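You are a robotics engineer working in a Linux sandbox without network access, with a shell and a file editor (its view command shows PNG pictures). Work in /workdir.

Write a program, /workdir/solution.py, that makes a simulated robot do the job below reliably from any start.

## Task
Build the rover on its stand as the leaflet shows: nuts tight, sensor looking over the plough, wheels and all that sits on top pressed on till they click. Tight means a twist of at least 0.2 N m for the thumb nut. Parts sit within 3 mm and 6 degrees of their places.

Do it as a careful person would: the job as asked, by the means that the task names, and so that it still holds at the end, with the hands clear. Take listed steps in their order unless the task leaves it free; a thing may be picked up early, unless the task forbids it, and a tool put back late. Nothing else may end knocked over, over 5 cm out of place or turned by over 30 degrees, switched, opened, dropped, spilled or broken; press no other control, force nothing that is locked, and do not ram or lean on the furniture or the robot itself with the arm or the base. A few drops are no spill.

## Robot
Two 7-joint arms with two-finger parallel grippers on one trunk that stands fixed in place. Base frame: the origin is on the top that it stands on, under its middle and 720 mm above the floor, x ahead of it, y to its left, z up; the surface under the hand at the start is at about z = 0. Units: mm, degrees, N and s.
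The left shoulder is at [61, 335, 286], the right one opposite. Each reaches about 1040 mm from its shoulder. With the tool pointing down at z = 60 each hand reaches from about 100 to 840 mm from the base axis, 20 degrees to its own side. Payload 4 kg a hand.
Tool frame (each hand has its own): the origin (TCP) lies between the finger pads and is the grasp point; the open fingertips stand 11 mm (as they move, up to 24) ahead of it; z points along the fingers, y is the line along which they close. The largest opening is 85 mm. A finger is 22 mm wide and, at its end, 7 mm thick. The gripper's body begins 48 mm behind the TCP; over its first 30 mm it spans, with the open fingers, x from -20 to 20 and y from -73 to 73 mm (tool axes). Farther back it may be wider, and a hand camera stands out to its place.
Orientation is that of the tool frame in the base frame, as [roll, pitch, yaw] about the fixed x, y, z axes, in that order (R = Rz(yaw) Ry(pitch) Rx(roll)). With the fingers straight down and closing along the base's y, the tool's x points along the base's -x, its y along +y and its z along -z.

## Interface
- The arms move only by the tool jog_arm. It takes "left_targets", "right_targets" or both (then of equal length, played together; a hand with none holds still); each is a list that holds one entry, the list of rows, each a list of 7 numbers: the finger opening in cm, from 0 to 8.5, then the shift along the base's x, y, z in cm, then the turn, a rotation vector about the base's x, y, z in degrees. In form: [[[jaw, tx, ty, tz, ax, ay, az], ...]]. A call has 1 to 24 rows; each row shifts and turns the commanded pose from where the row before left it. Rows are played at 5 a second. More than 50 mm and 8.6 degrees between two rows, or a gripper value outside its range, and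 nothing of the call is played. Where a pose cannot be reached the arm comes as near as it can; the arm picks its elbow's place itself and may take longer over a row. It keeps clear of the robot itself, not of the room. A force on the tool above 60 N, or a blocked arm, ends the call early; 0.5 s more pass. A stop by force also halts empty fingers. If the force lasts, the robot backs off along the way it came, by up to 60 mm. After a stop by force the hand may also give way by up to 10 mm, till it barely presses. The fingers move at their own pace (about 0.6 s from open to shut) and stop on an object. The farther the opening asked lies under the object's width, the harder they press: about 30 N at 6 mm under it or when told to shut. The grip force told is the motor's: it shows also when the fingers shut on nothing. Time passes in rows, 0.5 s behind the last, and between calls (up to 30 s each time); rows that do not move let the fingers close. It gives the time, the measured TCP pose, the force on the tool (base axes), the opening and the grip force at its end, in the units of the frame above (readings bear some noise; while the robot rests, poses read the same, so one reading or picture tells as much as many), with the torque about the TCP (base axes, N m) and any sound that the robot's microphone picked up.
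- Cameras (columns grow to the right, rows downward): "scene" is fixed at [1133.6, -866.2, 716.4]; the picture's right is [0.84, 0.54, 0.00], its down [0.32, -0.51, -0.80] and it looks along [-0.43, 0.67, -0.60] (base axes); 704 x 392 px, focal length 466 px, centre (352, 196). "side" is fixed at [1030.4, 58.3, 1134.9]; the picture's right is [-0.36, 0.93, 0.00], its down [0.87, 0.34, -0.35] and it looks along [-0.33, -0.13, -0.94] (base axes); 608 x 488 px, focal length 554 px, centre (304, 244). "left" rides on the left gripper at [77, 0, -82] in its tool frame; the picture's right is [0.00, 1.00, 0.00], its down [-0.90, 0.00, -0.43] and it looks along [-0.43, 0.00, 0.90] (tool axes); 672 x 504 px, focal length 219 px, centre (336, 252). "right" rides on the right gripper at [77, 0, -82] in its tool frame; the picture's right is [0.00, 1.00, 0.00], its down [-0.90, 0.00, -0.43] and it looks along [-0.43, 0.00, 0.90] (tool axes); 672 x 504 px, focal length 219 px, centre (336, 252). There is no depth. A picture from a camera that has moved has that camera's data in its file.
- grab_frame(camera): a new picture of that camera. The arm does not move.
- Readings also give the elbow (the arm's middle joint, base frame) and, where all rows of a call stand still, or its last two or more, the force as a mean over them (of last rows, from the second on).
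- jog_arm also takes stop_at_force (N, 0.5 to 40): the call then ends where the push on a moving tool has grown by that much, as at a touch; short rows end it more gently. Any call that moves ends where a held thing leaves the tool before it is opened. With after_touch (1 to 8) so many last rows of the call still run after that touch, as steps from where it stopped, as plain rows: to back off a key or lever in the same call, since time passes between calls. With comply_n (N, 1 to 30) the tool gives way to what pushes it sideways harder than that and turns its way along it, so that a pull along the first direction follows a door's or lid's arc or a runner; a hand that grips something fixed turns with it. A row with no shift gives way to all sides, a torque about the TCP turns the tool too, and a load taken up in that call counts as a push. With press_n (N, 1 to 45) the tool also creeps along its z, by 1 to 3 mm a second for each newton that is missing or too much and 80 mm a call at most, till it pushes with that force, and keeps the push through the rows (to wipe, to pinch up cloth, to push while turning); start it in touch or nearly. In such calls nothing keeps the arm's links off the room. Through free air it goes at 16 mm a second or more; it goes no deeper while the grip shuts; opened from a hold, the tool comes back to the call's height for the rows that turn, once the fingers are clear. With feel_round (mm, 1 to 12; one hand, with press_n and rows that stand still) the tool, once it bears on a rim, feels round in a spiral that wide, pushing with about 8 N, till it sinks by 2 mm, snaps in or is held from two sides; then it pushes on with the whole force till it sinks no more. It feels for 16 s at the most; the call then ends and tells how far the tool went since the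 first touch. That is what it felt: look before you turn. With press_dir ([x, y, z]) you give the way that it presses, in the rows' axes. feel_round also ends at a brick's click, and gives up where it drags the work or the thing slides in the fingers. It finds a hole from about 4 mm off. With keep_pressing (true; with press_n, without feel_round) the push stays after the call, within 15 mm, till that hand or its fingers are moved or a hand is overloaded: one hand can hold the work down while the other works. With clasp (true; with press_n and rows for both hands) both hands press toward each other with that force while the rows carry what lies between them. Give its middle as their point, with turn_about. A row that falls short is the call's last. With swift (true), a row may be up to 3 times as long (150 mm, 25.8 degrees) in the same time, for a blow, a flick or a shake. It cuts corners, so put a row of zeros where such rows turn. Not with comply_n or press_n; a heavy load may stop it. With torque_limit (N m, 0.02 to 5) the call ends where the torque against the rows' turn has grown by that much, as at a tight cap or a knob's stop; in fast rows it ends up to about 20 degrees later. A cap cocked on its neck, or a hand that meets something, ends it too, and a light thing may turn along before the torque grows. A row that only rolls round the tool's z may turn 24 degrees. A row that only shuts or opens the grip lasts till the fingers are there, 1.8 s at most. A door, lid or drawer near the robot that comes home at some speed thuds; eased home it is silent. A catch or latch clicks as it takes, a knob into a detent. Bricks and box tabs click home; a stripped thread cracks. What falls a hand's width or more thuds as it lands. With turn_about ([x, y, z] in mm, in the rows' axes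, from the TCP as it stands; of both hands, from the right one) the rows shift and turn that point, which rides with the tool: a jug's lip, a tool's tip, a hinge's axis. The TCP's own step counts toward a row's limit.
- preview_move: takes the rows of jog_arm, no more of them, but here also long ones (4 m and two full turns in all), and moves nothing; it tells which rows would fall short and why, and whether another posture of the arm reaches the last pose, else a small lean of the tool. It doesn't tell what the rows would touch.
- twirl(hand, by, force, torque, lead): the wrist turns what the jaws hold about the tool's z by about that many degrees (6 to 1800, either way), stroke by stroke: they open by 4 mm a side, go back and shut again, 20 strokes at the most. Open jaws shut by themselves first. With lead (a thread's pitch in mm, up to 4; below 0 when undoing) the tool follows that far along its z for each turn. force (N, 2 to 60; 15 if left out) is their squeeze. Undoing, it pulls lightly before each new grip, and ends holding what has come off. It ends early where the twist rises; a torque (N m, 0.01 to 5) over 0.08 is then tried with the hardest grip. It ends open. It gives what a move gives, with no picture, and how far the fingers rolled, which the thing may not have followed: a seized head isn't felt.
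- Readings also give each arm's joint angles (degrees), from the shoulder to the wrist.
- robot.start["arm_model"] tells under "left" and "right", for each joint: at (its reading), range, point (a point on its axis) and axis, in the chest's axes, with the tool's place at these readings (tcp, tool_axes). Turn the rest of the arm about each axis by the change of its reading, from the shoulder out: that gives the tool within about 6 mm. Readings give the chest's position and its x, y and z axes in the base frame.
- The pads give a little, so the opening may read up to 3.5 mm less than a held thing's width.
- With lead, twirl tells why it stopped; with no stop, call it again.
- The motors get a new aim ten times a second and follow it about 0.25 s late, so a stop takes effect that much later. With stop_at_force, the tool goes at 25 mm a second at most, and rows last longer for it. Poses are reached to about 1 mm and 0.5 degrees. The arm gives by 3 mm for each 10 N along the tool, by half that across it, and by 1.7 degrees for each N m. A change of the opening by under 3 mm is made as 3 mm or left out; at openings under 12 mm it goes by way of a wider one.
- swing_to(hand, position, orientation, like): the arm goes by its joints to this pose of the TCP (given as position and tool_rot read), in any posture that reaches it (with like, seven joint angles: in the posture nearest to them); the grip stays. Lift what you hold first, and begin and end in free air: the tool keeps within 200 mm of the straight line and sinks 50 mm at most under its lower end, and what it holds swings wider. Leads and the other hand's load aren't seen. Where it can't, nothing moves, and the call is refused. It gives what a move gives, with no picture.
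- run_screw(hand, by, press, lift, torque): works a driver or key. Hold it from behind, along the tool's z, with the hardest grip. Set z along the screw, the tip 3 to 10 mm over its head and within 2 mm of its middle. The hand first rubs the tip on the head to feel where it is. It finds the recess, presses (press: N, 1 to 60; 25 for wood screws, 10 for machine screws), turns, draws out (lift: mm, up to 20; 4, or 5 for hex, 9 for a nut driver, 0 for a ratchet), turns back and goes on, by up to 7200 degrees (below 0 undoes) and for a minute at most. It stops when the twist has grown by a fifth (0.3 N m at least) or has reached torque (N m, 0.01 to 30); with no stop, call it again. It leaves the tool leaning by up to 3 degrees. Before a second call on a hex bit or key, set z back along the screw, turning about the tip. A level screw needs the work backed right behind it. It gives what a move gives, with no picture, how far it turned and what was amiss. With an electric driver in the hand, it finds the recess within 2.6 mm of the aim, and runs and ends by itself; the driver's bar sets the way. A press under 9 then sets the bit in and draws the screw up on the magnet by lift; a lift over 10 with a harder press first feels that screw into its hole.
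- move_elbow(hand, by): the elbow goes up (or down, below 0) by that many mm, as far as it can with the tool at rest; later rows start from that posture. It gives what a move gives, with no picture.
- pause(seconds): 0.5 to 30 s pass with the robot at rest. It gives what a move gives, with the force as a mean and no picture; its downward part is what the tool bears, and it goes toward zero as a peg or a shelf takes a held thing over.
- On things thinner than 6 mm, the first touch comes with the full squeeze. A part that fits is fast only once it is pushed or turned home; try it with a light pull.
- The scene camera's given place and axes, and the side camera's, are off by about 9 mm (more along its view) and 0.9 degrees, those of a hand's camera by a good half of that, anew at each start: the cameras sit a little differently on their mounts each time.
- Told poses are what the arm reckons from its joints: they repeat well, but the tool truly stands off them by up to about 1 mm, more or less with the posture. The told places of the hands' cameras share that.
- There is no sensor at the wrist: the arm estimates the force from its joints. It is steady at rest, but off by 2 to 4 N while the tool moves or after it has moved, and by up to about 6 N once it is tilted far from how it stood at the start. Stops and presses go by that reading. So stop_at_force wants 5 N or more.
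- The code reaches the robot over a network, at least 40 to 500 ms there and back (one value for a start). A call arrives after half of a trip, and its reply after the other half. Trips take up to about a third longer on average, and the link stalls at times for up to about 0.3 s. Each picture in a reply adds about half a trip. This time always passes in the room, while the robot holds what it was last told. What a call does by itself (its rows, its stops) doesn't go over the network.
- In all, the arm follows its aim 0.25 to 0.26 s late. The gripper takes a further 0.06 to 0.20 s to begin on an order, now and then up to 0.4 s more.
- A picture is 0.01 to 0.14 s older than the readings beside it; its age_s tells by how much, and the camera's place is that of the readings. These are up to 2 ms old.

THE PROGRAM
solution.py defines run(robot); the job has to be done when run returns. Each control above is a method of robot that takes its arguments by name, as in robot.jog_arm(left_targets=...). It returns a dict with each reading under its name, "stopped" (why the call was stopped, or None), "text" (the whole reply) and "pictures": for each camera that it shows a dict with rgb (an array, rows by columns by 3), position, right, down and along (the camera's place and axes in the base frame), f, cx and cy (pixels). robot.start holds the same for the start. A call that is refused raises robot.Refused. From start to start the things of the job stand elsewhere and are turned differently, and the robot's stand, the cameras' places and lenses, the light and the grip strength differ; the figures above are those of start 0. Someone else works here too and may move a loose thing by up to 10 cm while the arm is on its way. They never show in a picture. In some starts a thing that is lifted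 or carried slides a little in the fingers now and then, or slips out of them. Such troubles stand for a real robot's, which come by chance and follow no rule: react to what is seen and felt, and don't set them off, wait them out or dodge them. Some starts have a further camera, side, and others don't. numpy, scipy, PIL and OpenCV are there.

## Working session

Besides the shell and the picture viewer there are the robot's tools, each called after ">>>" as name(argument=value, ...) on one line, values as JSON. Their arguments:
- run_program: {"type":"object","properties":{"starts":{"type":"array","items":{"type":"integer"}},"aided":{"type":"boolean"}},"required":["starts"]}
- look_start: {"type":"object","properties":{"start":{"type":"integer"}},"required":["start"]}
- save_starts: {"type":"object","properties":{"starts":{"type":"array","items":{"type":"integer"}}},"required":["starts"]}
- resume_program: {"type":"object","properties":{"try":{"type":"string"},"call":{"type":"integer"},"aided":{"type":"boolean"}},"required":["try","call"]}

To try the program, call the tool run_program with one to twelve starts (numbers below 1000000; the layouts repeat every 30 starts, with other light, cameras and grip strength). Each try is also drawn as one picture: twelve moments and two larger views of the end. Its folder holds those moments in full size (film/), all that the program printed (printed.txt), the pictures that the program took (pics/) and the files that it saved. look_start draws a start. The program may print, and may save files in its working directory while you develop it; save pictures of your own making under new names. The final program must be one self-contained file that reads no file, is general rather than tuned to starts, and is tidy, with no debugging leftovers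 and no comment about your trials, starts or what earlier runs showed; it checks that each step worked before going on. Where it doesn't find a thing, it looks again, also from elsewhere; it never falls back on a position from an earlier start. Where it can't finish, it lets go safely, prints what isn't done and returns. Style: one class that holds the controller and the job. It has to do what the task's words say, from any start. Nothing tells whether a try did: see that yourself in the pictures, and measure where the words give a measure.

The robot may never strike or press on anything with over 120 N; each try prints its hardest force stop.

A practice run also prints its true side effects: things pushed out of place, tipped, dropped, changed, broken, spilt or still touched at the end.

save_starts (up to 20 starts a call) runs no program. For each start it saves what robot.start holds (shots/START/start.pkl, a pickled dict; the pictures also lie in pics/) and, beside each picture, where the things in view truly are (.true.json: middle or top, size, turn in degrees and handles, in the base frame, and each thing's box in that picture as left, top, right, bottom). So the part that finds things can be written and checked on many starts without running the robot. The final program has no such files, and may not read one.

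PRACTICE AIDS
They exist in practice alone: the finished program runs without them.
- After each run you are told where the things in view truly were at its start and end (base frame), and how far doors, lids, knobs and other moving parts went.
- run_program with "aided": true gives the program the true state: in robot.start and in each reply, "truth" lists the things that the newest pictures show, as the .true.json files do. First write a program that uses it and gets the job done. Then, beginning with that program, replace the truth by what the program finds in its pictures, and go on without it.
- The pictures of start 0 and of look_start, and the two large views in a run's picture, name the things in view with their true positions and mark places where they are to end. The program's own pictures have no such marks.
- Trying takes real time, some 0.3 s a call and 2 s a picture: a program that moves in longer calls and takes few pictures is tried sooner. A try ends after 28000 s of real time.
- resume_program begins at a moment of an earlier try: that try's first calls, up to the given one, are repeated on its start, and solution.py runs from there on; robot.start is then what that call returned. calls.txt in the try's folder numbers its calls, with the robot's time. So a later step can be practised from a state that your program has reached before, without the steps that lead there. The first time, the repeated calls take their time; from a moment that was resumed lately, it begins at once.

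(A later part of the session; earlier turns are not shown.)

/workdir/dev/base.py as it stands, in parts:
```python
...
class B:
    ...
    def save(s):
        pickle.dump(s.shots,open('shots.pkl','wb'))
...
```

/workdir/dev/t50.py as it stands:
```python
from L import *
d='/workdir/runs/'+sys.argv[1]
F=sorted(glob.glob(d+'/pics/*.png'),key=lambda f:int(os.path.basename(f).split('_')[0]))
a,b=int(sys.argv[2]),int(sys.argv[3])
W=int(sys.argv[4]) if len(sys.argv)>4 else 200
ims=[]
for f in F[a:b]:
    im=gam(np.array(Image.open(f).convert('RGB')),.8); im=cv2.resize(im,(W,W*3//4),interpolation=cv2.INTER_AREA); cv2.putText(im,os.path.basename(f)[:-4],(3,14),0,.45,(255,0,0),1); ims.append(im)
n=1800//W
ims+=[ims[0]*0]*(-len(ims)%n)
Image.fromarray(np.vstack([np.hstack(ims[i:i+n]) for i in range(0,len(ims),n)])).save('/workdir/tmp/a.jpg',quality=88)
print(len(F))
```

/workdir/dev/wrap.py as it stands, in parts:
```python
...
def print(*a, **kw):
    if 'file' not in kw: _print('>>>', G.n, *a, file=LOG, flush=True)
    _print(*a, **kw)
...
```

```bash
cd /workdir && sed -n 718,830p src/s6_job.py; sed -n 1,9p src/s5_plan.py; sed -n 146,212p src/s5_plan.py; cat dev/wrap.py; cat mk.sh
```

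```text
            yield plan_drag(self.room(thing, other), thing) and self.plan_aside(other)

    def next_move(self, kind):
        """The move that mounts a part of this kind, or one that makes that possible."""
        parts = [t for t in self.loose if t.kind == kind and not t.lost]
        plan = cheapest(self.plan_mount(thing, self.room(thing)) for thing in parts)
        if not plan or plan.cost > 25:
            limit, rest = plan.cost - 4 if plan else DEAREST, PARTS[kind].rests[0]
            plan = cheapest(self.plan_relay(t, rest, MOUNTED, limit=limit) for t in parts) or plan
        if plan and plan.seat is not None:
            plan = first_of(self.early_moves(plan)) or plan
        plan = plan or first_of(move for thing in parts for move in self.helpful_moves(thing))
        if not plan:
            for thing in parts:
                thing.lost = True
            raise RuntimeError(f"no {kind} is within reach" if parts else f"no {kind} was found")
        return plan

    # ---- the steps

    def carry_out(self, plan):
        """Does a move; one that goes wrong is shunned from then on."""
        self.shunned += [plan.thing.pose @ plan.grip.aim, plan.goal @ plan.grip.aim]
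        if not plan.grip.width:
            self.drag(plan)
        elif plan.seat is None:
            self.grip(plan)
            self.lift()
            self.set_down(plan.goal, plan.put)
        else:
            self.grip(plan)
            self.mount(plan)
        del self.shunned[-2:]

    def put_away(self):
        """Puts the load back where it came from, or else on a free spot, to be studied anew."""
        load, room, kind = self.load, self.room(self.load.thing), self.load.thing.kind
        places, load.homes = load.homes, []
        as_held = pointing_down(UP, 0) @ load.frame
        for attitude, spot in product(PARTS[kind].rests + [as_held], self.free_spots(load.thing)):
            places += places_at(spot, room, kind, attitude)
        for place, lift in product(places, (0, 6)):
            tool = min(self.tool_for(shifted(place, lift * UP) @ PARTS[kind].alike), key=lean_of)
            put = lean_of(tool) < STEEPEST and access(room, self.hand, tool, load.width)
            if put and put.cost < 9:
                self.shunned.append(tool)
                self.set_down(tool @ load.frame, put)
                load.thing.lost = True
                return
        self.set_down_here()

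    def complete(self, kind):
        """Fills all the seats of one kind of part, trying anew after a mishap."""
        for _ in range(len(self.free_seats(kind)) + SPARE_MOVES):
            try:
                if self.load:
                    self.put_away()
                if self.missing(kind):
                    self.recover_missing(kind)
                self.carry_out(self.next_move(kind))
            except (RuntimeError, self.robot.Refused) as mishap:
                print(f"Trying again: {mishap}.")
                with suppress(RuntimeError):
                    self.jog(self.raised(self.tool(), self.tool()[2, 3] + 50), pace=10)
            if not self.free_seats(kind):
                return
        raise RuntimeError(f"the {kind} couldn't be mounted")

    def inspect(self):
        """Looks whether all that shows on the finished rover is still in its seat."""
        views = self.look_around(self.chassis.pose[:3, 3], 230)
        for thing in [t for t in self.built if PARTS[t.kind].clicks]:
            try:
                self.confirm(thing, views)
            except RuntimeError as fault:
                print(f"To be mended: {fault}.")

    def stand_clear(self):
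        """Puts down what is still held and takes the hand away."""
        for unload in (self.put_away, self.put_away, self.set_down_here, self.set_down_here):
            with suppress(RuntimeError, self.robot.Refused):
                if self.load:
                    unload()
                self.park()
                return
        print("The hand couldn't be taken clear.")

    def build(self):
        """Goes through the leaflet's steps, and once more for what the last look finds amiss."""
        self.take_stock()
        for _ in range(2):
            kinds = [kind for kind in PARTS if self.free_seats(kind)]
            for kind in kinds:
                self.complete(kind)
            if kinds:
                self.inspect()

    def run(self):
        try:
            self.build()
        except (RuntimeError, self.robot.Refused) as trouble:
            print(f"Stopped: {trouble}.")
        self.stand_clear()
        left = [f"{len(self.free_seats(kind))} x {kind}" for kind in PARTS if self.free_seats(kind)]
        print(f"Not mounted: {', '.join(left)}." if left else "The rover is built.")


def run(robot):
    RoverBuilder(robot).run()
# ---------------------------------------------------------------------------------- planning

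HANDS = {"left": 1, "right": -1}
OTHER = {"left": "right", "right": "left"}
LINKS = (420.8, 314.3, 309.5)
WIDE, HOVER, STEEPEST, DEAREST = 85, 75, 62, 100
TILTS = (0, -12, 12, -24, 24, -33, 33, -40, 40, -47, 47, -54, 54, -61, 61)


def tilted(frame, tilt, width, bite):
    """The tool that leans about a frame's y, with its fingertips past the origin by the bite."""
    sine, cosine = -np.sin(np.radians(tilt)), np.cos(np.radians(tilt))
    x = 11 * np.clip(sine / 0.6, -1, 1) - bite * sine
    z = fingertip(width) - (bite - (11 * np.sign(sine) - x) * sine) / cosine
    return frame @ pose(y=tilt) @ pose((-x, 0, -z))


def grips_for(thing):
    """The ways to take a thing from above as it lies.

    In the thing's own frame, aim is the tool before the fingers close and frame the tool after.
    """
    traits, own, tried = PARTS[thing.kind], inv(thing.pose), []
    for turn, spot, side in product(traits.alike, traits.holds, SIDES):
        frame = thing.pose @ turn @ spot.frame
        closing, down = side * frame[:3, 0], unit(frame[:3, 0] * frame[2, 0] - UP)
        skews = spot.skews if abs(frame[2, 1]) < 0.2 else (0,)
        frame[:3, :3] = np.c_[np.cross(closing, down), closing, down]
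        key = (np.round(frame + spot.bite, 2) + 0.0).tobytes()
        if abs(closing[2]) > 0.65 or key in tried:
            continue
        tried.append(key)
        for tilt, skew in product(TILTS, skews):
            aim, tool = (tilted(frame @ pose(z=angle), tilt, spot.width,
                                min(spot.bite, frame[2, 3] - 2)) for angle in (skew, 0))
            across = (spot.width + 26 * abs(np.sin(np.radians(skew)))) / np.cos(np.radians(skew))
            cost = spot.cost + (lean_of(aim) / 16) ** 2 + 4 * abs(closing[2]) + abs(skew) / 3
            if lean_of(aim) < STEEPEST and across < WIDE - 6:
                yield Record(aim=own @ aim, frame=own @ tool, across=across, width=spot.width,
                             cost=cost)


def suits(room, thing, grip):
    """Whether the hand gets to a grip past the rest of the part, and that has room to turn."""
    shape = SHAPES[thing.kind]
    points = swept(carry(inv(grip.aim), shape.cloud), UP, (0, 10, 25, 45))
    around = carry(grip.frame @ inv(thing.pose @ grip.aim), room.cloud)
    return (gap_to(gripper(round(grip.across + 5)), points) > 0.5
            and (grip.across == grip.width or gap_to(shape, around) > 3))


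def plan_move(room, thing, goal, fair_lean=16, limit=DEAREST):
    """The cheapest way to bring a thing to a pose in one grip, or None."""
    best, ends = None, goal @ PARTS[thing.kind].alike
    for grip in sorted(grips_for(thing), key=lambda g: g.cost):
        leans = np.degrees(np.arccos(-(ends @ grip.frame)[:, 2, 2].clip(-1, 1)))
        costs = np.where(leans < STEEPEST, grip.cost + (leans / fair_lean) ** 2, np.inf)
        for hand in HANDS if costs.min() < limit else ():
            take = access(room, hand, thing.pose @ grip.aim, grip.across)
            for k in np.argsort(costs) if take and suits(room, thing, grip) else ():
                if costs[k] + take.cost >= limit:
                    break
                put = access(room, hand, ends[k] @ grip.frame, grip.width)
                if put:
                    cost = costs[k] + take.cost + put.cost + max(abs(put.joints - take.joints)) / 70
                    if cost < limit:
                        limit = cost
                        best = Record(thing=thing, hand=hand, grip=grip, take=take, put=put,
                                      goal=ends[k], seat=None, cost=cost)
    return best


def grippable(room, thing, limit=DEAREST):
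    return plan_move(room, thing, thing.pose, limit=limit)




# ======================= development logging (not part of the program)
import pickle, os, sys, time, copy, traceback, resource
np.set_printoptions(precision=1, suppress=True, linewidth=220)
G = Record(n=0, reviews=[], views=[], fits=[], cks=[], b=None, truth=None, t0=time.time())
def dl(A, B):
    D = inv(A) @ B
    return '[' + ' '.join(f'{x:.1f}' for x in D[:3, 3]) + '|' + ' '.join(f'{x:.1f}' for x in turn_of(D)) + ']'
def dw(A, B):
    return '[' + ' '.join(f'{x:.1f}' for x in (B - A)[:3, 3]) + '|' + ' '.join(f'{x:.1f}' for x in turn_of(B @ inv(A))) + ']'
LOG = open('log.txt', 'w')
def log(*a):
    print(*a, file=LOG, flush=True)
class Proxy:
    def __init__(s, r): s.r = r; s.start = r.start; s.Refused = r.Refused; s.hard = ''
    def __getattr__(s, k):
        def f(**kw):
            try: r = getattr(s.r, k)(**kw)
            except s.Refused as e:
                log('   REFUSED', k, kw, e); raise
            G.n += 1
            if k == 'grab_frame':
                G.truth = r.get('truth'); return r
            h = G.b.hand
            hard = [l for l in r['text'].split('\n') if l.startswith('hardest')]
            if hard and hard[0] != s.hard: s.hard = hard[0]; log('   !!ARM', G.n, k, hard[0])
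            if sys._getframe(3).f_code.co_name == 'push_home':
                ld = G.b.load; T = pose(r[h + '_position']); T[:3, :3] = Rotation.from_euler('xyz', r[h + '_tool_rot'], degrees=True).as_matrix()
                log(f'   push #{G.n}', dw(ld.goal, T @ ld.frame), r[h + '_force'], r['stopped'] or '', r.get('heard') or '')
            elif r['stopped'] or r.get('heard') or 'press_n' in kw or k == 'twirl':
                ld = G.b.load; T = pose(r[h + '_position']); T[:3, :3] = Rotation.from_euler('xyz', r[h + '_tool_rot'], degrees=True).as_matrix()
                log(f'   #{G.n} t{r["time_s"]} {k}', {a: v for a, v in kw.items() if a in ('press_n', 'feel_round', 'stop_at_force', 'by')}, 'off', dw(G.goal, T @ ld.frame) if ld and hasattr(G, 'goal') else r[h + '_position'], 'F', r[h + '_force'], 'w', r[h + '_width'], str(r['stopped'])[:48], 'HEARD ' + str(r['heard']) if r.get('heard') else '', r.get('fingers rolled', ''))
            return r
        return f
_look = RoverBuilder.look
def look(self):
    v = _look(self); v.n = G.n
    G.views.append(dict(n=G.n, hand=self.hand, tool=self.tool(), width=float(self.reading('width')), mount=self.mounts[self.hand], truth=G.truth))
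    return v
RoverBuilder.look = look
_fit = fit
def fit(shape, frame, views, freedom, *a, **kw):
    r = _fit(shape, frame, views, freedom, *a, **kw)
    if sys._getframe(1).f_code.co_name in ('measure_seat', 'measure_rover'):
        log(f'     rover #{views[0].n} {r[1]:.2f}', dw(frame, r[0])); G.fits.append(dict(n=views[0].n, kind='chassis', prior=frame, pose=r[0], match=r[1], by='rover', built=copy.deepcopy(G.b.built)))
    return r
_sighting = sighting
def sighting(kind, frame, views, freedom, **kw):
    r = _sighting(kind, frame, views, freedom, **kw); by = sys._getframe(1).f_code.co_name.replace('near', 'measure_load')
    if (len(views) == 1 or by == 'is_seated' and views) and by not in ('search', 'spot', 'sightings', 'reverse_of', '<genexpr>') and hasattr(views[0], 'n'):
        tr = [np.array(t['centre']) - middle_of(r) for t in G.truth or [] if t['name'].endswith(kind)]
        A = kw.get('axes', np.eye(4))
        m = pose(SHAPES[kind].middle)
        log(f'     {by} #{views[0].n} {kind} {r.match:.2f}', dw(inv(A) @ frame @ m, inv(A) @ r.pose @ m), f'truth{min(tr, key=norm)}' if tr else '')
        G.fits.append(dict(n=views[0].n, kind=kind, prior=frame, pose=r.pose, match=r.match, by=by, screens=copy.deepcopy(views[0].screens)))
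    return r
_next = RoverBuilder.next_move
def next_move(self, kind):
    G.cks.append((G.n, copy.deepcopy({k: v for k, v in vars(self).items() if k not in ('robot', 'state', 'rover')})))
    dump()
    p = _next(self, kind); G.goal = p.goal
    log(f'@{G.n} t{self.state["time_s"]} {kind}: {p.thing.kind} from {p.thing.pose[:3, 3]} to {p.goal[:3, 3]} {p.hand} cost {p.cost:.0f} lean {lean_of(p.thing.pose @ p.grip.aim):.0f}/{lean_of(p.goal @ p.grip.aim):.0f} ' + (f'w{p.grip.width} open {p.take.opening:.0f}/{p.put.opening:.0f} r{np.argmin(tilts_from_rests(p.thing.kind, p.goal))}+{min(tilts_from_rests(p.thing.kind, p.goal)):.0f} {"SEAT" if p.seat is not None else "TABLE"}' if p.grip.width else ('rake ' if p.rakes else '') + 'DRAG'))
    return p
RoverBuilder.next_move = next_move
_review = RoverBuilder.review
def review(self, views, middle, reach, trusted):
    G.reviews.append(dict(ns=[v.n for v in views], middle=middle, reach=reach, trusted=trusted, truth=G.truth, b=copy.deepcopy({k: v for k, v in vars(self).items() if k not in ('robot', 'state', 'rover')})))
    old = [(t, t.lost) for t in self.loose]; t0 = time.process_time()
    _review(self, views, middle, reach, trusted); o = ''
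    for t in self.loose:
        if all(t is not u or l != t.lost for u, l in old):
            tr = [np.array(x['centre']) - middle_of(t) for x in G.truth or [] if x['name'].endswith(t.kind)]; tl = tilts_from_rests(t.kind, t.pose)
            o += f' {t.kind}{"?" if t.lost else ""} {t.match:.2f} {middle_of(t).round().astype(int)} r{np.argmin(tl)}+{min(tl):.0f}' + (f' err{min(map(norm, tr)):.0f}' if tr else '')
    G.reviews[-1]['after'] = copy.deepcopy([t for t in self.loose if all(t is not u for u, l in old)])
    log(f'   review #{G.n} R{len(G.reviews) - 1} v{len(views)} {time.process_time() - t0:.0f}s:{o}')
RoverBuilder.review = review
def dump():
    pickle.dump(dict(views=G.views, fits=G.fits, cks=G.cks, reviews=G.reviews), open('log.pkl', 'wb'))
_print = print
def print(*a, **kw):
    if 'file' not in kw: _print('>>>', G.n, *a, file=LOG, flush=True)
    _print(*a, **kw)
def run(robot):
    b = G.b = RoverBuilder(Proxy(robot))
    if robot.start['time_s'] > 0:
        folder, n = open('/workdir/tmp/resume.txt').read().split(); G.n = int(n)
        vars(b).update([c for k, c in pickle.load(open(f'/workdir/runs/{folder}/log.pkl', 'rb'))['cks'] if k == G.n][0])
        b.rover = shape_of(SHAPES['chassis'].prisms + [altered(p, corners=carry(inv(b.chassis.pose) @ t.pose, p.corners)) for t in b.built for p in SHAPES[t.kind].prisms], 8)
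        RoverBuilder.take_stock = lambda self: None
    try:
        (globals().get('experiment') or RoverBuilder.run)(b)
    except Exception:
        print(traceback.format_exc())
    dump()
    print('built', len(b.built), 't', b.state['time_s'], 'real', round(time.time() - G.t0), 'cpu', round(time.process_time()), 'MB', resource.getrusage(0).ru_maxrss // 1000)
_ml = RoverBuilder.measure_load
def measure_load(self, view):
    old = self.load.frame; _ml(self, view)
    m = pose(SHAPES[self.load.thing.kind].middle)
    if norm(turn_of(self.load.frame @ inv(old))) > 6 or norm(((self.load.frame - old) @ m)[:3, 3]) > 4: log(f'   SWUNG #{view.n} {self.load.thing.kind}', dw(old @ m, self.load.frame @ m))
RoverBuilder.measure_load = measure_load
_cr = RoverBuilder.clear_rack
def clear_rack(self, held):
    old = held.pose; _cr(self, held)
    if held.pose is not old: log(f'   RACK #{G.n}', dw(old, held.pose))
RoverBuilder.clear_rack = clear_rack
#!/bin/bash
cd /workdir; cat src/s*.py "$@" > solution.py; python -c "import solution" ; rm -f log.txt
```

```bash
cd /workdir && cat > solution.py <<'E'
def run(robot):
    s = robot.start
    print({k: s[k] for k in ('time_s', 'right_position', 'right_tool_rot', 'right_width', 'right_force', 'right_torque', 'stopped') if k in s}, s.get('heard'))
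    for cam in ('right', 'scene'):
        r = robot.grab_frame(camera=cam)
    print([(t['name'], t['centre'], t.get('size')) for t in r.get('truth') or [] if ('clamp' in t['name'] or 'wheel' in t['name']) and t['centre'][1] > -200])
E
```

```text
(no output)
```

>>> resume_program(try="048_start127", call=145, aided=true)

```text
start 127: the program ran to its end; ended at 308 s after 2 calls; force stops 0; side effects: rover clamp1 is still touched; picture: runs/049_start127/film.png
truly, at the start (base frame, mm): drive motor middle [719.0, -456.0, 16.0], turned -91.0 degrees; drive motor middle [659.0, -455.0, 16.0], turned -91.0 degrees; motor clamp middle [807.0, -424.0, 9.0], turned -171.0 degrees; drive motor middle [687.0, 99.0, 16.0], turned -91.0 degrees; drive motor middle [627.0, 101.0, 16.0], turned -91.0 degrees; motor clamp middle [539.0, 108.0, 9.0], turned 84.0 degrees; rover battery middle [555.0, -535.0, 13.0], turned -174.0 degrees; thumb nut middle [799.0, -104.0, 8.0], turned 107.0 degrees; thumb nut middle [423.0, -221.0, 8.0], turned -100.0 degrees; rover wheel middle [656.0, -271.0, 33.0], turned 91.0 degrees; rover wheel middle [657.0, 17.0, 33.0], turned 88.0 degrees; rover wheel middle [562.0, -272.0, 33.0], turned 91.0 degrees; rover wheel middle [563.0, 20.0, 33.0], turned 88.0 degrees; deck middle [415.0, -436.0, 8.0], turned -28.0 degrees; controller middle [496.0, 350.0, 12.0], turned 11.0 degrees; plough middle [519.0, -44.0, 17.0], turned 2.0 degrees
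truly, at the end (base frame, mm): drive motor middle [530.0, -191.0, 42.0], turned -178.0 degrees; drive motor middle [654.0, -191.0, 42.0], turned -179.0 degrees; motor clamp middle [807.0, -424.0, 9.0], turned -171.0 degrees; drive motor middle [654.0, -108.0, 42.0], turned 0.0 degrees; drive motor middle [529.0, -108.0, 42.0], turned -99.0 degrees; motor clamp middle [539.0, 108.0, 34.0], turned 84.0 degrees; rover battery middle [555.0, -535.0, 13.0], turned -174.0 degrees; thumb nut middle [799.0, -104.0, 8.0], turned 107.0 degrees; thumb nut middle [423.0, -221.0, 8.0], turned -100.0 degrees; rover wheel middle [656.0, -271.0, 33.0], turned 91.0 degrees; rover wheel middle [657.0, 17.0, 33.0], turned 88.0 degrees; rover wheel middle [562.0, -272.0, 33.0], turned 91.0 degrees; rover wheel middle [563.0, 20.0, 33.0], turned 88.0 degrees; deck middle [415.0, -436.0, 8.0], turned -28.0 degrees; controller middle [496.0, 350.0, 12.0], turned 11.0 degrees; plough middle [519.0, -44.0, 17.0], turned 2.0 degrees
{'time_s': 306.7, 'right_position': [536.0, 87.2, 54.5], 'right_tool_rot': [179.7, -0.2, 84.1], 'right_width': 33.9, 'right_force': [0.9, 0.6, -3.0], 'right_torque': [-0.17, 0.08, -0.11], 'stopped': None} None
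[('motor clamp', [539.0, 108.0, 34.0], [88.0, 34.0, 18.0]), ('rover wheel', [657.0, 17.0, 33.0], [58.0, 58.0, 22.0]), ('rover wheel', [563.0, 20.0, 33.0], [58.0, 58.0, 22.0])]
```

>>> resume_program(try="048_start127", call=147, aided=true)

```text
start 127: the program ran to its end; ended at 311 s after 2 calls; force stops 0; side effects: rover clamp1 is still touched; picture: runs/050_start127/film.png
truly, at the start (base frame, mm): drive motor middle [719.0, -456.0, 16.0], turned -91.0 degrees; drive motor middle [659.0, -455.0, 16.0], turned -91.0 degrees; motor clamp middle [807.0, -424.0, 9.0], turned -171.0 degrees; drive motor middle [687.0, 99.0, 16.0], turned -91.0 degrees; drive motor middle [627.0, 101.0, 16.0], turned -91.0 degrees; motor clamp middle [539.0, 108.0, 9.0], turned 84.0 degrees; rover battery middle [555.0, -535.0, 13.0], turned -174.0 degrees; thumb nut middle [799.0, -104.0, 8.0], turned 107.0 degrees; thumb nut middle [423.0, -221.0, 8.0], turned -100.0 degrees; rover wheel middle [656.0, -271.0, 33.0], turned 91.0 degrees; rover wheel middle [657.0, 17.0, 33.0], turned 88.0 degrees; rover wheel middle [562.0, -272.0, 33.0], turned 91.0 degrees; rover wheel middle [563.0, 20.0, 33.0], turned 88.0 degrees; deck middle [415.0, -436.0, 8.0], turned -28.0 degrees; controller middle [496.0, 350.0, 12.0], turned 11.0 degrees; plough middle [519.0, -44.0, 17.0], turned 2.0 degrees
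truly, at the end (base frame, mm): drive motor middle [530.0, -191.0, 42.0], turned -178.0 degrees; drive motor middle [654.0, -191.0, 42.0], turned -179.0 degrees; motor clamp middle [807.0, -424.0, 9.0], turned -171.0 degrees; drive motor middle [654.0, -108.0, 42.0], turned 0.0 degrees; drive motor middle [529.0, -108.0, 42.0], turned -99.0 degrees; motor clamp middle [538.0, 88.0, 60.0], turned 75.0 degrees; rover battery middle [555.0, -535.0, 13.0], turned -174.0 degrees; thumb nut middle [799.0, -104.0, 8.0], turned 107.0 degrees; thumb nut middle [423.0, -221.0, 8.0], turned -100.0 degrees; rover wheel middle [656.0, -271.0, 33.0], turned 91.0 degrees; rover wheel middle [657.0, 17.0, 33.0], turned 88.0 degrees; rover wheel middle [562.0, -272.0, 33.0], turned 91.0 degrees; rover wheel middle [563.0, 20.0, 33.0], turned 88.0 degrees; deck middle [415.0, -436.0, 8.0], turned -28.0 degrees; controller middle [496.0, 350.0, 12.0], turned 11.0 degrees; plough middle [519.0, -44.0, 17.0], turned 2.0 degrees
{'time_s': 309.5, 'right_position': [535.6, 87.0, 120.1], 'right_tool_rot': [179.7, -0.2, 84.1], 'right_width': 34.7, 'right_force': [0.8, 0.6, -1.2], 'right_torque': [-0.09, 0.1, 0.0], 'stopped': None} None
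[('motor clamp', [538.0, 88.0, 60.0], [88.0, 34.0, 18.0]), ('rover wheel', [657.0, 17.0, 33.0], [58.0, 58.0, 22.0]), ('rover wheel', [563.0, 20.0, 33.0], [58.0, 58.0, 22.0])]
```

```bash
cd /workdir && cp tmp/clean47.py solution.py && ls -t runs | head -3 && ls runs/$(ls -t runs | head -1)/pics | tail
```

```text
050_start127
049_start127
048_start127
179_right.json
179_right.png
180_scene.json
180_scene.png
```

```bash
cd /workdir && sed -n 95,195p src/s4_search.py; grep -n "DOUBTFUL.*=" src/*.py; grep -n "def fit" -A42 src/s3_vision.py; grep -n "def fingertip" -A4 src/*.py; cat dev/L.py | head -60
```

```text
def colour_match(shape, frame, views):
    """The share of a shape's visible skin that has its colour in the views."""
    picks = np.flatnonzero(shape.colours != ANY)[::len(shape.points) // 400]
    right, shown = np.zeros(ANY), np.zeros(ANY)
    for view in views:
        seen = in_sight(view, shape, frame, shape.points[picks])
        tints = sample(tints_of(view), project(view, carry(frame, shape.points[picks])))
        tints = tints[np.arange(len(picks)), shape.colours[picks]] / 255
        right += np.bincount(shape.colours[picks], seen * tints, ANY)
        shown += np.bincount(shape.colours[picks], seen, ANY)
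    return (right / np.sqrt(shown + 1)).sum() / (np.sqrt(shown).sum() + 1)


def middle_of(thing):
    return carry(thing.pose, SHAPES[thing.kind].middle)


def lowest(shape, frame):
    return carry(frame, shape.corners)[:, 2].min()


def resting(shape, attitude, lift=0):
    return shifted(attitude, (lift - lowest(shape, attitude)) * UP)


def overlap(thing, other):
    """The share of a thing that lies inside another."""
    own, others = SHAPES[thing.kind], SHAPES[other.kind]
    if norm(middle_of(thing) - middle_of(other)) > own.radius + others.radius:
        return 0
    gaps = distance_to(others, carry(inv(other.pose) @ thing.pose, own.cloud))
    return np.mean(gaps < (-1 if other.kind == "chassis" else 1))


def nearest_views(views, point, count=4):
    showing = [v for v in views if sample(v.open, project(v, point[None]))[0]]
    return sorted(showing, key=lambda v: norm(v.pose[:3, 3] - point))[:count]


def cap_shown(frame, views):
    """How much the views speak for (or, below 0, against) a wheel's blue cap at a pose."""
    shape = SHAPES["wheel"]
    cap, votes = shape.points[shape.colours == BLUE] * [0.6, 1, 0.6], 0
    for view in views:
        facing = ramp(unit(carry(inv(frame), view.pose[:3, 3]))[1], 0.2, 0.6)
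        blue = sample(tints_of(view), project(view, carry(frame, cap)))[:, BLUE] / 255
        votes += facing * np.mean((blue - 0.3) * in_sight(view, shape, frame, cap))
    return votes


def sighting(kind, frame, views, freedom, **options):
    """A thing as it is measured near a likely pose, with how well it matches (0 to 1)."""
    frame, edges = fit(SHAPES[kind], frame, views, freedom, **options)
    reverse = frame @ pose(z=180)
    if kind == "wheel" and cap_shown(reverse, views) > cap_shown(frame, views) + 0.05:
        frame, edges = fit(SHAPES[kind], reverse, views, freedom, **options)
    colours = colour_match(SHAPES[kind], frame, views)
    return Record(kind=kind, pose=frame, edges=edges, match=edges * min(1, 0.2 + 1.2 * colours),
                  lost=False, studied=False)


def reverse_of(thing, views, margin=0.03):
    """A part that looks much the same the other way round, sighted so if that suits it better."""
    if thing.kind in REVERSES and thing.match > DOUBTFUL:
        rival = sighting(thing.kind, thing.pose @ REVERSES[thing.kind], views, (4, 4, 1, 1, 1, 5))
        if rival.match > thing.match + margin:
            return rival
    return None


def best_of(sightings):
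    return max(sightings, key=lambda thing: thing.match)


def levelled(frame):
    """The pose, with an axis that is all but upright set upright."""
    axis = frame[:3, abs(frame[2, :3]).argmax()]
    lean = np.degrees(np.cross(axis * np.sign(axis[2]), UP))
    return turned(frame, lean) if norm(lean) < 4 else frame


def twist_between(kind, one, other):
    """The angle between poses of a thing, given the turns that leave its look the same."""
    alike = PARTS[kind].alike if kind in PARTS and not PARTS[kind].marked else UPRIGHT[None]
    traces = np.einsum("...ij,kji->...k", one[:3, :3].T @ other[..., :3, :3], alike[:, :3, :3])
    return np.degrees(np.arccos(np.clip((traces.max(-1) - 1) / 2, -1, 1)))


def tilts_from_rests(kind, frame):
    """By how many degrees a part at a pose is tipped out of each of its rests."""
    ups = (frame @ PARTS[kind].alike)[:, 2, :3]
    return [angle_between(ups, rest[2, :3]).min() for rest in PARTS[kind].rests]


def nearest_rest(thing):
    return PARTS[thing.kind].rests[np.argmin(tilts_from_rests(thing.kind, thing.pose))]


@lru_cache(maxsize=None)
src/s4_search.py:23:DOUBTFUL, FAIR, SURE, CERTAIN = 0.25, 0.33, 0.42, 0.55
134:def fit(shape, frame, views, freedom, reaches=(9, 2.5, 2, 1.5), axes=np.eye(4)):
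135-    """Moves a shape till its edges meet the pictures'; gives its pose and the share that do.
136-
137-    freedom is how far it may be off along and about the axes.
138-    """
139-    pivot = axes.copy()
140-    pivot[:3, 3] = carry(frame, shape.middle)
141-    rest, step, stiffness = inv(pivot) @ frame, np.zeros(6), 4 / (np.square(freedom) + 1e-6)
142-    for reach in reaches:
143-        matches = [match_edges(v, frame, *outline_of(shape, frame, v), reach) for v in views]
144-        weights = np.concatenate([m.weights for m in matches])
145-        trials = [pivot @ motion(step + nudge) @ rest for nudge in 0.01 * np.eye(7, 6)]
146-        errors = np.array([np.concatenate([misses(m, t) for m in matches]) for t in trials])
147-        slopes = (errors[:6] - errors[6]) * 100
148-        change = best_step(matches, slopes, freedom) if reach > 5 else np.zeros(6)
149-        for scale in () if reach > 5 else (reach, reach / 2, reach / 3):
150-            weighted = slopes * weights / (1 + ((errors[6] + change @ slopes) / scale) ** 2) ** 2
151-            change = -np.linalg.solve(weighted @ slopes.T + np.diag(stiffness),
152-                                      weighted @ errors[6] + stiffness * step)
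153-        step += change
154-        frame = pivot @ motion(step) @ rest
155-    met = np.minimum(3 * weights, 1) * np.exp(-((errors[6] + change @ slopes) / 0.9) ** 2)
156-    return frame, met.sum() / (len(met) + 10)
157-
158-
src/s2_parts.py:182:def fingertip(opening):
src/s2_parts.py-183-    """How far the fingertips stand ahead of the TCP."""
src/s2_parts.py-184-    return np.sqrt(57.15 ** 2 - (opening / 2 - 5.7) ** 2) - 32.9
src/s2_parts.py-185-
src/s2_parts.py-186-
import pickle,sys,glob,time,os
os.environ['OMP_NUM_THREADS']='1';os.environ['OPENBLAS_NUM_THREADS']='1'
sys.path.insert(0,'/workdir/dev')
from u import sheet,gam
open('/workdir/dev/sol.py','w').write(''.join(open(f).read() for f in sorted(glob.glob('/workdir/src/s*.py'))))
from sol import *
import sol
np.set_printoptions(precision=2,suppress=True,linewidth=200)
NAMES={'drive motor':'motor','motor clamp':'clamp','rover battery':'battery','thumb nut':'nut','rover wheel':'wheel','deck':'deck','controller':'controller','plough':'plough'}
def tool_of(p):
    h=p['cam']; T=pose(p['state'][h+'_position']); T[:3,:3]=Rotation.from_euler('xyz',p['state'][h+'_tool_rot'],degrees=True).as_matrix(); return T
def mk(p,mount=np.eye(4)):
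    v=view_of(p,mount,tool_of(p),p['state'][p['cam']+'_width']) if p['cam'] in('left','right') else view_of(p)
    v.cam=p['cam']; v.tag=p['tag']; return v
def shots(i,run=13): return pickle.load(open(f'/workdir/runs/{run:03d}_start{i}/shots.pkl','rb'))
def starts(i):
    s=pickle.load(open(f'/workdir/shots/{i}/start.pkl','rb')); return [dict(p,cam=c,tag='start',state=s) for c,p in s['pictures'].items()]
def truth(S):
    return list({(t['name'],tuple(t['centre'])):t for s in S for t in s['truth'] or []}.values())
def draw(v,things,scale=2,crop=None):
    im=cv2.resize(gam(np.clip(v.image,0,255).astype('u1'),.8),None,fx=scale,fy=scale,interpolation=cv2.INTER_CUBIC)
    for k,T in things:
        for q in project(v,carry(T,outline_of(SHAPES[k],T,v)[0])): cv2.circle(im,tuple(((q+.5)*scale).astype(int).tolist()),0 if scale<3 else 1,(0,255,0),-1)
    if crop:
        c=((project(v,carry(things[0][1],SHAPES[things[0][0]].middle))+.5)*scale); im=cv2.getRectSubPix(im,(crop,crop),tuple(np.clip(c,0,[im.shape[1]-1,im.shape[0]-1]).round().tolist()))
    return im
def desc(T): return f"{T[:3,3].round(1)} {Rotation.from_matrix(T[:3,:3]).as_euler('xyz',degrees=True).round(1)}"
import json
from PIL import Image
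class Run:
    def __init__(s,name):
        s.d=glob.glob(f'/workdir/runs/{name}')[0]; vars(s).update(pickle.load(open(s.d+'/log.pkl','rb'))); s.V={v['n']:v for v in s.views}
    def view(s,n):
        m=s.V[n]; F=sorted([f[:-4] for f in glob.glob(s.d+'/pics/*.png') if not os.path.basename(f).startswith('000')],key=lambda f:int(os.path.basename(f).split('_')[0])); f=F[len(F)-len(s.views)+list(s.V).index(n)]; assert f.endswith(m['hand']); p=json.load(open(f+'.json')); p['rgb']=np.array(Image.open(f+'.png').convert('RGB'))
        v=view_of(p,m['mount'],m['tool'],m['width']); v.tool=m['tool']; v.truth=m['truth']; v.n=n; v.width=m['width']; v.hand=m['hand']; return v
    def at(s,n): return [f for f in s.fits if f['n']==n]
    def builder(s,n):
        b=RoverBuilder(Record(start=None)); vars(b).update([c for k,c in s.cks if k<=n][-1]); return b
def zoom(v,things,p,w=160,size=640,mask=True):
    c=project(v,np.array(p,float)); sc=size/w; M=np.array([[sc,0,size/2-sc*c[0]],[0,sc,size/2-sc*c[1]]])
    im=cv2.warpAffine(gam(np.clip(v.image,0,255).astype('u1'),.7),M,(size,size),flags=cv2.INTER_CUBIC)
    if mask:
        m=cv2.warpAffine(v.open*255,M,(size,size))>127; im[m^np.roll(m,1,0)|m^np.roll(m,1,1)]=(0,128,255)
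    for (k,T),col in zip(things,[(0,255,0),(255,0,0),(255,0,255)]*9):
        for q in project(v,carry(T,outline_of(SHAPES[k] if isinstance(k,str) else k,T,v)[0])): cv2.circle(im,tuple((M@[*q,1]).round().astype(int).tolist()),1,col,-1)
    return im
COL=[(30,30,30),(200,200,200),(40,80,220),(220,30,30),(30,160,60),(220,190,20),(130,130,150),(160,120,120)]
def topmap(b,extra=(),sc=0.55):
    y0=b.chassis.pose[1,3]+620; im=np.full((int(780*sc),int(1240*sc),3),(235,215,180),'u1')
    px=lambda P:np.c_[(y0-P[:,1])*sc,(960-P[:,0])*sc].round().astype('i4')
    L=[(carry(t.pose,p.corners),p.colour) for t in b.things() for p in SHAPES[t.kind].prisms if p.solid]
    for C,c in sorted(L,key=lambda a:a[0][:,2].max()): cv2.fillConvexPoly(im,cv2.convexHull(px(C)),COL[c])
    for h in HANDS: cv2.circle(im,tuple(px(shoulder_of(h)[None])[0].tolist()),int(723*sc),(0,0,0),1)
    for sh,T in extra:
        for p in sh.prisms: cv2.polylines(im,[cv2.convexHull(px(carry(T,p.corners)))],True,(255,0,255),1)
    return im
def stock(i):
    b=RoverBuilder(Record(start=None)); vars(b).update(pickle.load(open('/workdir/dev/B13.pkl','rb'))[i])
    for t in b.loose: t.pose=levelled(t.pose)
    return b
```

```bash
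cd /workdir && grep -n "^PARTS" -A48 src/s2_parts.py | cut -c1-130; ls runs/*/log.pkl | wc -l;  ls runs/*/log.pkl | tail -30 | tr '\n' ' '; grep -h SWUNG runs/0[2-4]*/log.txt | awk '{print $3,$4,$5,$6,$7,$8}' | tr '\n' ';'; echo; grep -c "felt something\|sits badly" runs/0[2-4]*/printed.txt | grep -v ":0" | tr '\n' ' '
```

```text
130:PARTS = {
131-    "motor": part(on_axles(32.2), 18,
132-                  [hold((0, y, 0), 25, bite, abs(y) / 3 + 9 - bite)
133-                   for y in (0, -8, 8) for bite in (9, 5)] + [hold((0, 10, 0), 71.6, 7, 14, z=90)],
134-                  [UPRIGHT, ON_END], turns("y", 24), clicks=False, lifts=[4], snug=True),
135-    "clamp": part([pose((62 * s, 0, 45)) for s in SIDES], 20,
136-                  [hold((0, y, 14), 34, 9, abs(y) / 8, (0,) if y else ASKEW)
137-                   for y in (0, -22, 22, -38, 38)]
138-                  + [hold((8, 30 * s, 9), 18, 9, 8, y=90) for s in SIDES],
139-                  [UPRIGHT, ON_END, ON_SIDE, OVER], turns("z", 2), clicks=False,
140-                  tipping={0: [pose(y=40), pose(x=64)]}),
141-    "nut": part([pose((62 * s, 0, 63)) for s in SIDES], 12,
142-                [hold((0, 0, 10), 28, 5.5), hold((0, 0, 7.4), 14.8, 7, 10, y=90)],
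143-                [UPRIGHT, pose(y=37), ON_SIDE, OVER], turns("z", 12), clicks=False, slack=6),
144-    "wheel": part(on_axles(73.9), 15, [hold((0, 3, 0), 57.6, 11), hold((0, 3, 0), 57.6, 5, 3)],
145-                  [UPRIGHT, ON_END, pose(x=-90)], turns("y", 24), way=(0, -1, 0), lifts=[4.5]),
146-    "battery": part([pose((0, 0, 30.6))], 12,
147-                    [hold((0, y, 20), 44, bite, abs(y) / 5 + (7 - bite) / 2)
148-                     for y in (0, -28, 28) for bite in (6, 3.5)]
149-                    + [hold((0, 0, 16), 44, 8, 1, ASKEW), hold((8, 0, 13), 26, 4, 8, y=90)],
150-                    [UPRIGHT, ON_END, ON_SIDE, OVER], turns("z", 2), clicks=False,
151-                    tipping={0: [pose(y=45), pose(x=64)]}),
152-    "deck": part([pose((0, 0, 66.4))], 7,
153-                 [hold((0, y, 8), 55, 5, abs(y) / 8, (0,) if y else ASKEW)
154-                  for y in (0, -22, 22, -45, 45)] + [hold((18, 0, 7), 14, 4, 8, y=90)],
155-                 [UPRIGHT, pose(y=86), OVER], turns("z", 2),
156-                 tipping={0: [pose(y=45), pose(x=64), pose(x=78)]}),
157-    "controller": part([pose((0, 0, 72.3))], 8,
158-                       [hold((0, y, 17), 46, 6, abs(y) / 6, (0,) if y else ASKEW)
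159-                        for y in (0, -22, 22)]
160-                       + [hold((0, 0, 17), 72, 6, 4, z=90), hold((8, 0, 12), 24, 4, 8, y=90)],
161-                       [UPRIGHT, ON_END, ON_SIDE, OVER], turns("z", 2), marked=True,
162-                       tipping={0: [pose(y=45)]}),
163-    "plough": part([pose((116.9, 0, 19.7))], 12,
164-                   [hold((0, 0, 27), 4, 8), hold((0, 0, 31), 4, 3.4, 1),
165-                    hold((0, 0, 17.2), 34.4, 6, 10, y=90)]
166-                   + [hold((0, 27 * s, 29), 4, 5, 6) for s in SIDES]
167-                   + [hold((-16, 44 * s, 19), 18, 7, 10, z=90) for s in SIDES],
168-                   [pose(y=angle) for angle in (-34, -90, 90, -154)], lifts=[0, 3.5],
169-                   tipping={0: [UPRIGHT, pose(y=-65)], 2: [pose(y=145)]}),
170-    "sensor": part([pose((98.1, 0, 36.2))], 15,
171-                   [hold((3, 0, 28), 44, 7, z=90), hold((0, 0, 27), 44, 7, 1, z=90),
172-                    hold((3.6, 0, 29), 20.6, 6, 3), hold((0, 0, 19.5), 37, 5, 8, y=90)],
173-                   [pose(y=55.5), pose(y=-90), ON_SIDE, ON_END, pose(x=-90), pose(y=154), OVER],
174-                   lifts=[0], tipping={0: [pose(y=33), pose(y=10)]}),
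175-    "mast": part([pose((-98.1, 0, 27))], 18,
176-                 [hold((0, 0, 72), 4, 11), hold((0, 0, 39), 13.6, 8, 1),
177-                  hold((0, 0, 39), 13.6, 8, 2, z=90), hold((0, 0, 72), 4, 11, 4, z=90)],
178-                 [pose(y=94), pose(y=-94)], lifts=[8], swivels=turns("z", 12)[1:]),
78
runs/023_start51/log.pkl runs/023_start52/log.pkl runs/023_start71/log.pkl runs/023_start72/log.pkl runs/023_start73/log.pkl runs/023_start75/log.pkl runs/024_start75/log.pkl runs/025_start51/log.pkl runs/026_start53/log.pkl runs/026_start56/log.pkl runs/026_start57/log.pkl runs/026_start58/log.pkl runs/026_start59/log.pkl runs/026_start60/log.pkl runs/026_start61/log.pkl runs/027_start60/log.pkl runs/028_start62/log.pkl runs/028_start63/log.pkl runs/028_start64/log.pkl runs/028_start65/log.pkl runs/028_start67/log.pkl runs/028_start68/log.pkl runs/028_start90/log.pkl runs/031_start69/log.pkl runs/031_start80/log.pkl runs/031_start81/log.pkl runs/031_start82/log.pkl runs/031_start83/log.pkl runs/031_start84/log.pkl runs/031_start85/log.pkl [-0.5 0.6 -5.4|-1.0 -9.2 0.6] ;[-5.6 -0.6 2.4|-0.0 -23.7 -0.0] ;[-3.4 -0.6 2.2|-0.0 -22.6 -0.0] ;[19.5 -0.1 -7.5|0.2 34.1 -0.1] ;[-1.3 0.0 -8.0|-0.2 6.9 0.2] ;[8.8 -1.2 -4.6|-0.7 12.4 1.1] ;[-9.4 1.5 7.6|-0.5 -11.5 2.5] ;[9.8 -0.4 -7.0|0.4 6.4 -0.3] ;[20.9 0.1 -8.1|-0.2 33.9 0.1] ;[-1.3 0.2 -8.7|-0.1 7.2 0.1] ;[17.2 -0.1 -9.0|0.3 31.1 -0.2] ;[-26.6 0.2 11.6|-0.1 -38.1 0.2] ;clamp [-2.9 -0.8 3.0|-0.2 -1.4 0.1];clamp [3.5 -0.1 -3.0|0.2 0.4 -0.3];nut [3.6 0.0 -1.1|0.0 23.0 -0.0];nut [0.5 -0.3 -0.0|-0.1 6.7 0.0];battery [-3.8 -0.3 6.2|-0.1 -2.7 0.2];deck [-2.5 1.2 4.8|0.0 0.2 0.7];clamp [5.2 1.1 5.0|-0.3 -2.4 0.6];deck [1.0 -0.3 5.8|0.4 0.2 0.1];deck [-0.7 0.7 5.2|-0.2 0.0 0.1];clamp [-4.9 -0.6 0.3|-0.1 0.1 0.0];battery [-1.4 -0.3 5.4|-0.0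 1.0 0.1];battery [1.0 0.3 5.1|0.1 -1.5 0.0];battery [0.9 -0.2 -0.1|0.0 7.0 -0.1];battery [1.4 -0.5 -0.7|-0.3 7.5 -0.1];clamp [2.6 0.8 3.3|0.3 -1.3 -0.2];sensor [-0.2 0.3 2.2|0.0 -11.9 -0.0];sensor [1.7 0.0 -0.2|-0.1 28.0 0.1];sensor [0.9 -0.2 -4.9|-0.2 -6.4 0.3];battery [5.2 0.7 2.5|1.1 6.8 -2.0];battery [-2.5 -1.2 3.1|0.3 -6.4 -1.5];sensor [-0.8 -0.6 5.0|-0.1 -2.8 0.0];
runs/021_start50/printed.txt:1 runs/022_start42/printed.txt:2 runs/022_start43/printed.txt:2 runs/022_start45/printed.txt:1 runs/023_start51/printed.txt:1 runs/029_start69/printed.txt:1 runs/031_start69/printed.txt:1 runs/031_start80/printed.txt:1 runs/033_start97/printed.txt:1 runs/033_start99/printed.txt:1 runs/041_start101/printed.txt:2 runs/041_start103/printed.txt:1 runs/048_start127/printed.txt:2 
```

```bash
cd /workdir/dev && cat t51.py && (time python t51.py 048_start127 11 | tail -5) 2>&1 | tail -9; grep -n "def view_of" -A22 ../src/s3_vision.py; grep -n "HAND_CAMERA\|^LENS\|^CAMERA" ../src/*.py | head; nproc
```

```text
from L import *
import sol as S
d='/workdir/runs/'+sys.argv[1]
F=sorted(glob.glob(d+'/pics/*.png'),key=lambda f:int(os.path.basename(f).split('_')[0]))
F=[f for f in F if 0<int(os.path.basename(f).split('_')[0]) and os.path.basename(f).split('_')[1][:-4] in ('left','right')][:int(sys.argv[2])]
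print([os.path.basename(f) for f in F])
cam=np.eye(4); cam[:3,:3]=Rotation.from_matrix(np.array([[0,1,0],[-.9,0,-.43],[-.43,0,.9]]).T).as_matrix(); cam[:3,3]=[77,0,-82]
seen={'left':[],'right':[]}
for f in F:
    p=json.load(open(f[:-4]+'.json')); p['rgb']=np.array(Image.open(f).convert('RGB'))
    v=S.view_of(p); seen[os.path.basename(f).split('_')[1][:-4]].append(S.view_of(p,np.eye(4),v.told@inv(cam),85))
b=S.RoverBuilder(S.Record(start={'pictures':{'x':p}}))
b.use=lambda h:None; b.survey=lambda m,r:seen
b.take_stock()
print(b.chassis.pose[:3,3])
for t in b.loose:
    tl=S.tilts_from_rests(t.kind,t.pose); print(t.kind,round(t.match,2),S.middle_of(t).round(),np.argmin(tl),round(min(tl)))
for t in b.fixtures: print(t.kind, desc(t.pose))
for t in b.loose:
    if t.kind=='motor': print(desc(t.pose))
pickle.dump({k:v for k,v in vars(b).items() if k not in('use','survey','robot','state')},open('/workdir/tmp/b%s.pkl'%sys.argv[1].split('start')[1]+'','wb'))
motor rack [ 719.4 -444.6    0. ] [  0.    0.  179.2]
[687.   89.4  16.6] [ 0.   0.  -0.8]
[627.2  90.9  16.7] [ 0.  -0.  -1.6]
[ 659.5 -443.2   16.9] [  0.    0.  178.8]
[ 719.4 -444.6   16.8] [  0.   -0.  179.2]

real	0m36.743s
user	0m36.158s
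sys	0m0.661s
4:def view_of(picture, mount=np.eye(4), tool=None, opening=None):
5-    """A picture with its camera's pose; a hand camera's fingers are marked as blind."""
6-    told = pose(picture["position"])
7-    axes = np.transpose([picture[name] for name in ("right", "down", "along")])
8-    told[:3, :3] = Rotation.from_matrix(axes).as_matrix()
9-    image = cv2.GaussianBlur(np.asarray(picture["rgb"], "f4"), (0, 0), 0.6)
10-    view = Record(image=image, told=told, pose=told @ mount, focal=picture["f"],
11-                  centre=np.array([picture["cx"], picture["cy"]]) - 0.5,
12-                  open=np.ones(image.shape[:2], "u1"), screens=[], tints=[])
13-    if tool is not None:
14-        blot(view, view.open, gripper(round(opening)).prisms[2:], tool, 2)
15-    bench = np.array(list(product(range(300, 900, 10), range(-600, 600, 10), [0])))
16-    pixels = project(view, bench)
17-    wood = sample(image, pixels[sample(view.open, pixels) > 0])
18-    wood = wood[(wood[:, 0] > wood[:, 1]) & (wood[:, 1] > 1.1 * wood[:, 2])]
19-    view.wood = np.median(wood if len(wood) > 20 else image.reshape(-1, 3), 0)
20-    return view
21-
22-
23-def project(view, points):
24-    seen = (points - view.pose[:3, 3]) @ view.pose[:3, :3]
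25-    return view.focal * seen[..., :2] / np.maximum(seen[..., 2:], 1) + view.centre
26-
2
```

```bash
cd /workdir/dev && python t50.py 047_start114 32 56 300 && python - <<'E'
from PIL import Image
a=Image.open('/workdir/tmp/a.jpg'); b=Image.open('/workdir/runs/050_start127/pics/179_right.png').convert('RGB').resize((300,225)); a.paste(b,(1500,675)); a.save('/workdir/tmp/a.jpg',quality=88)
E
```

```text
147
```

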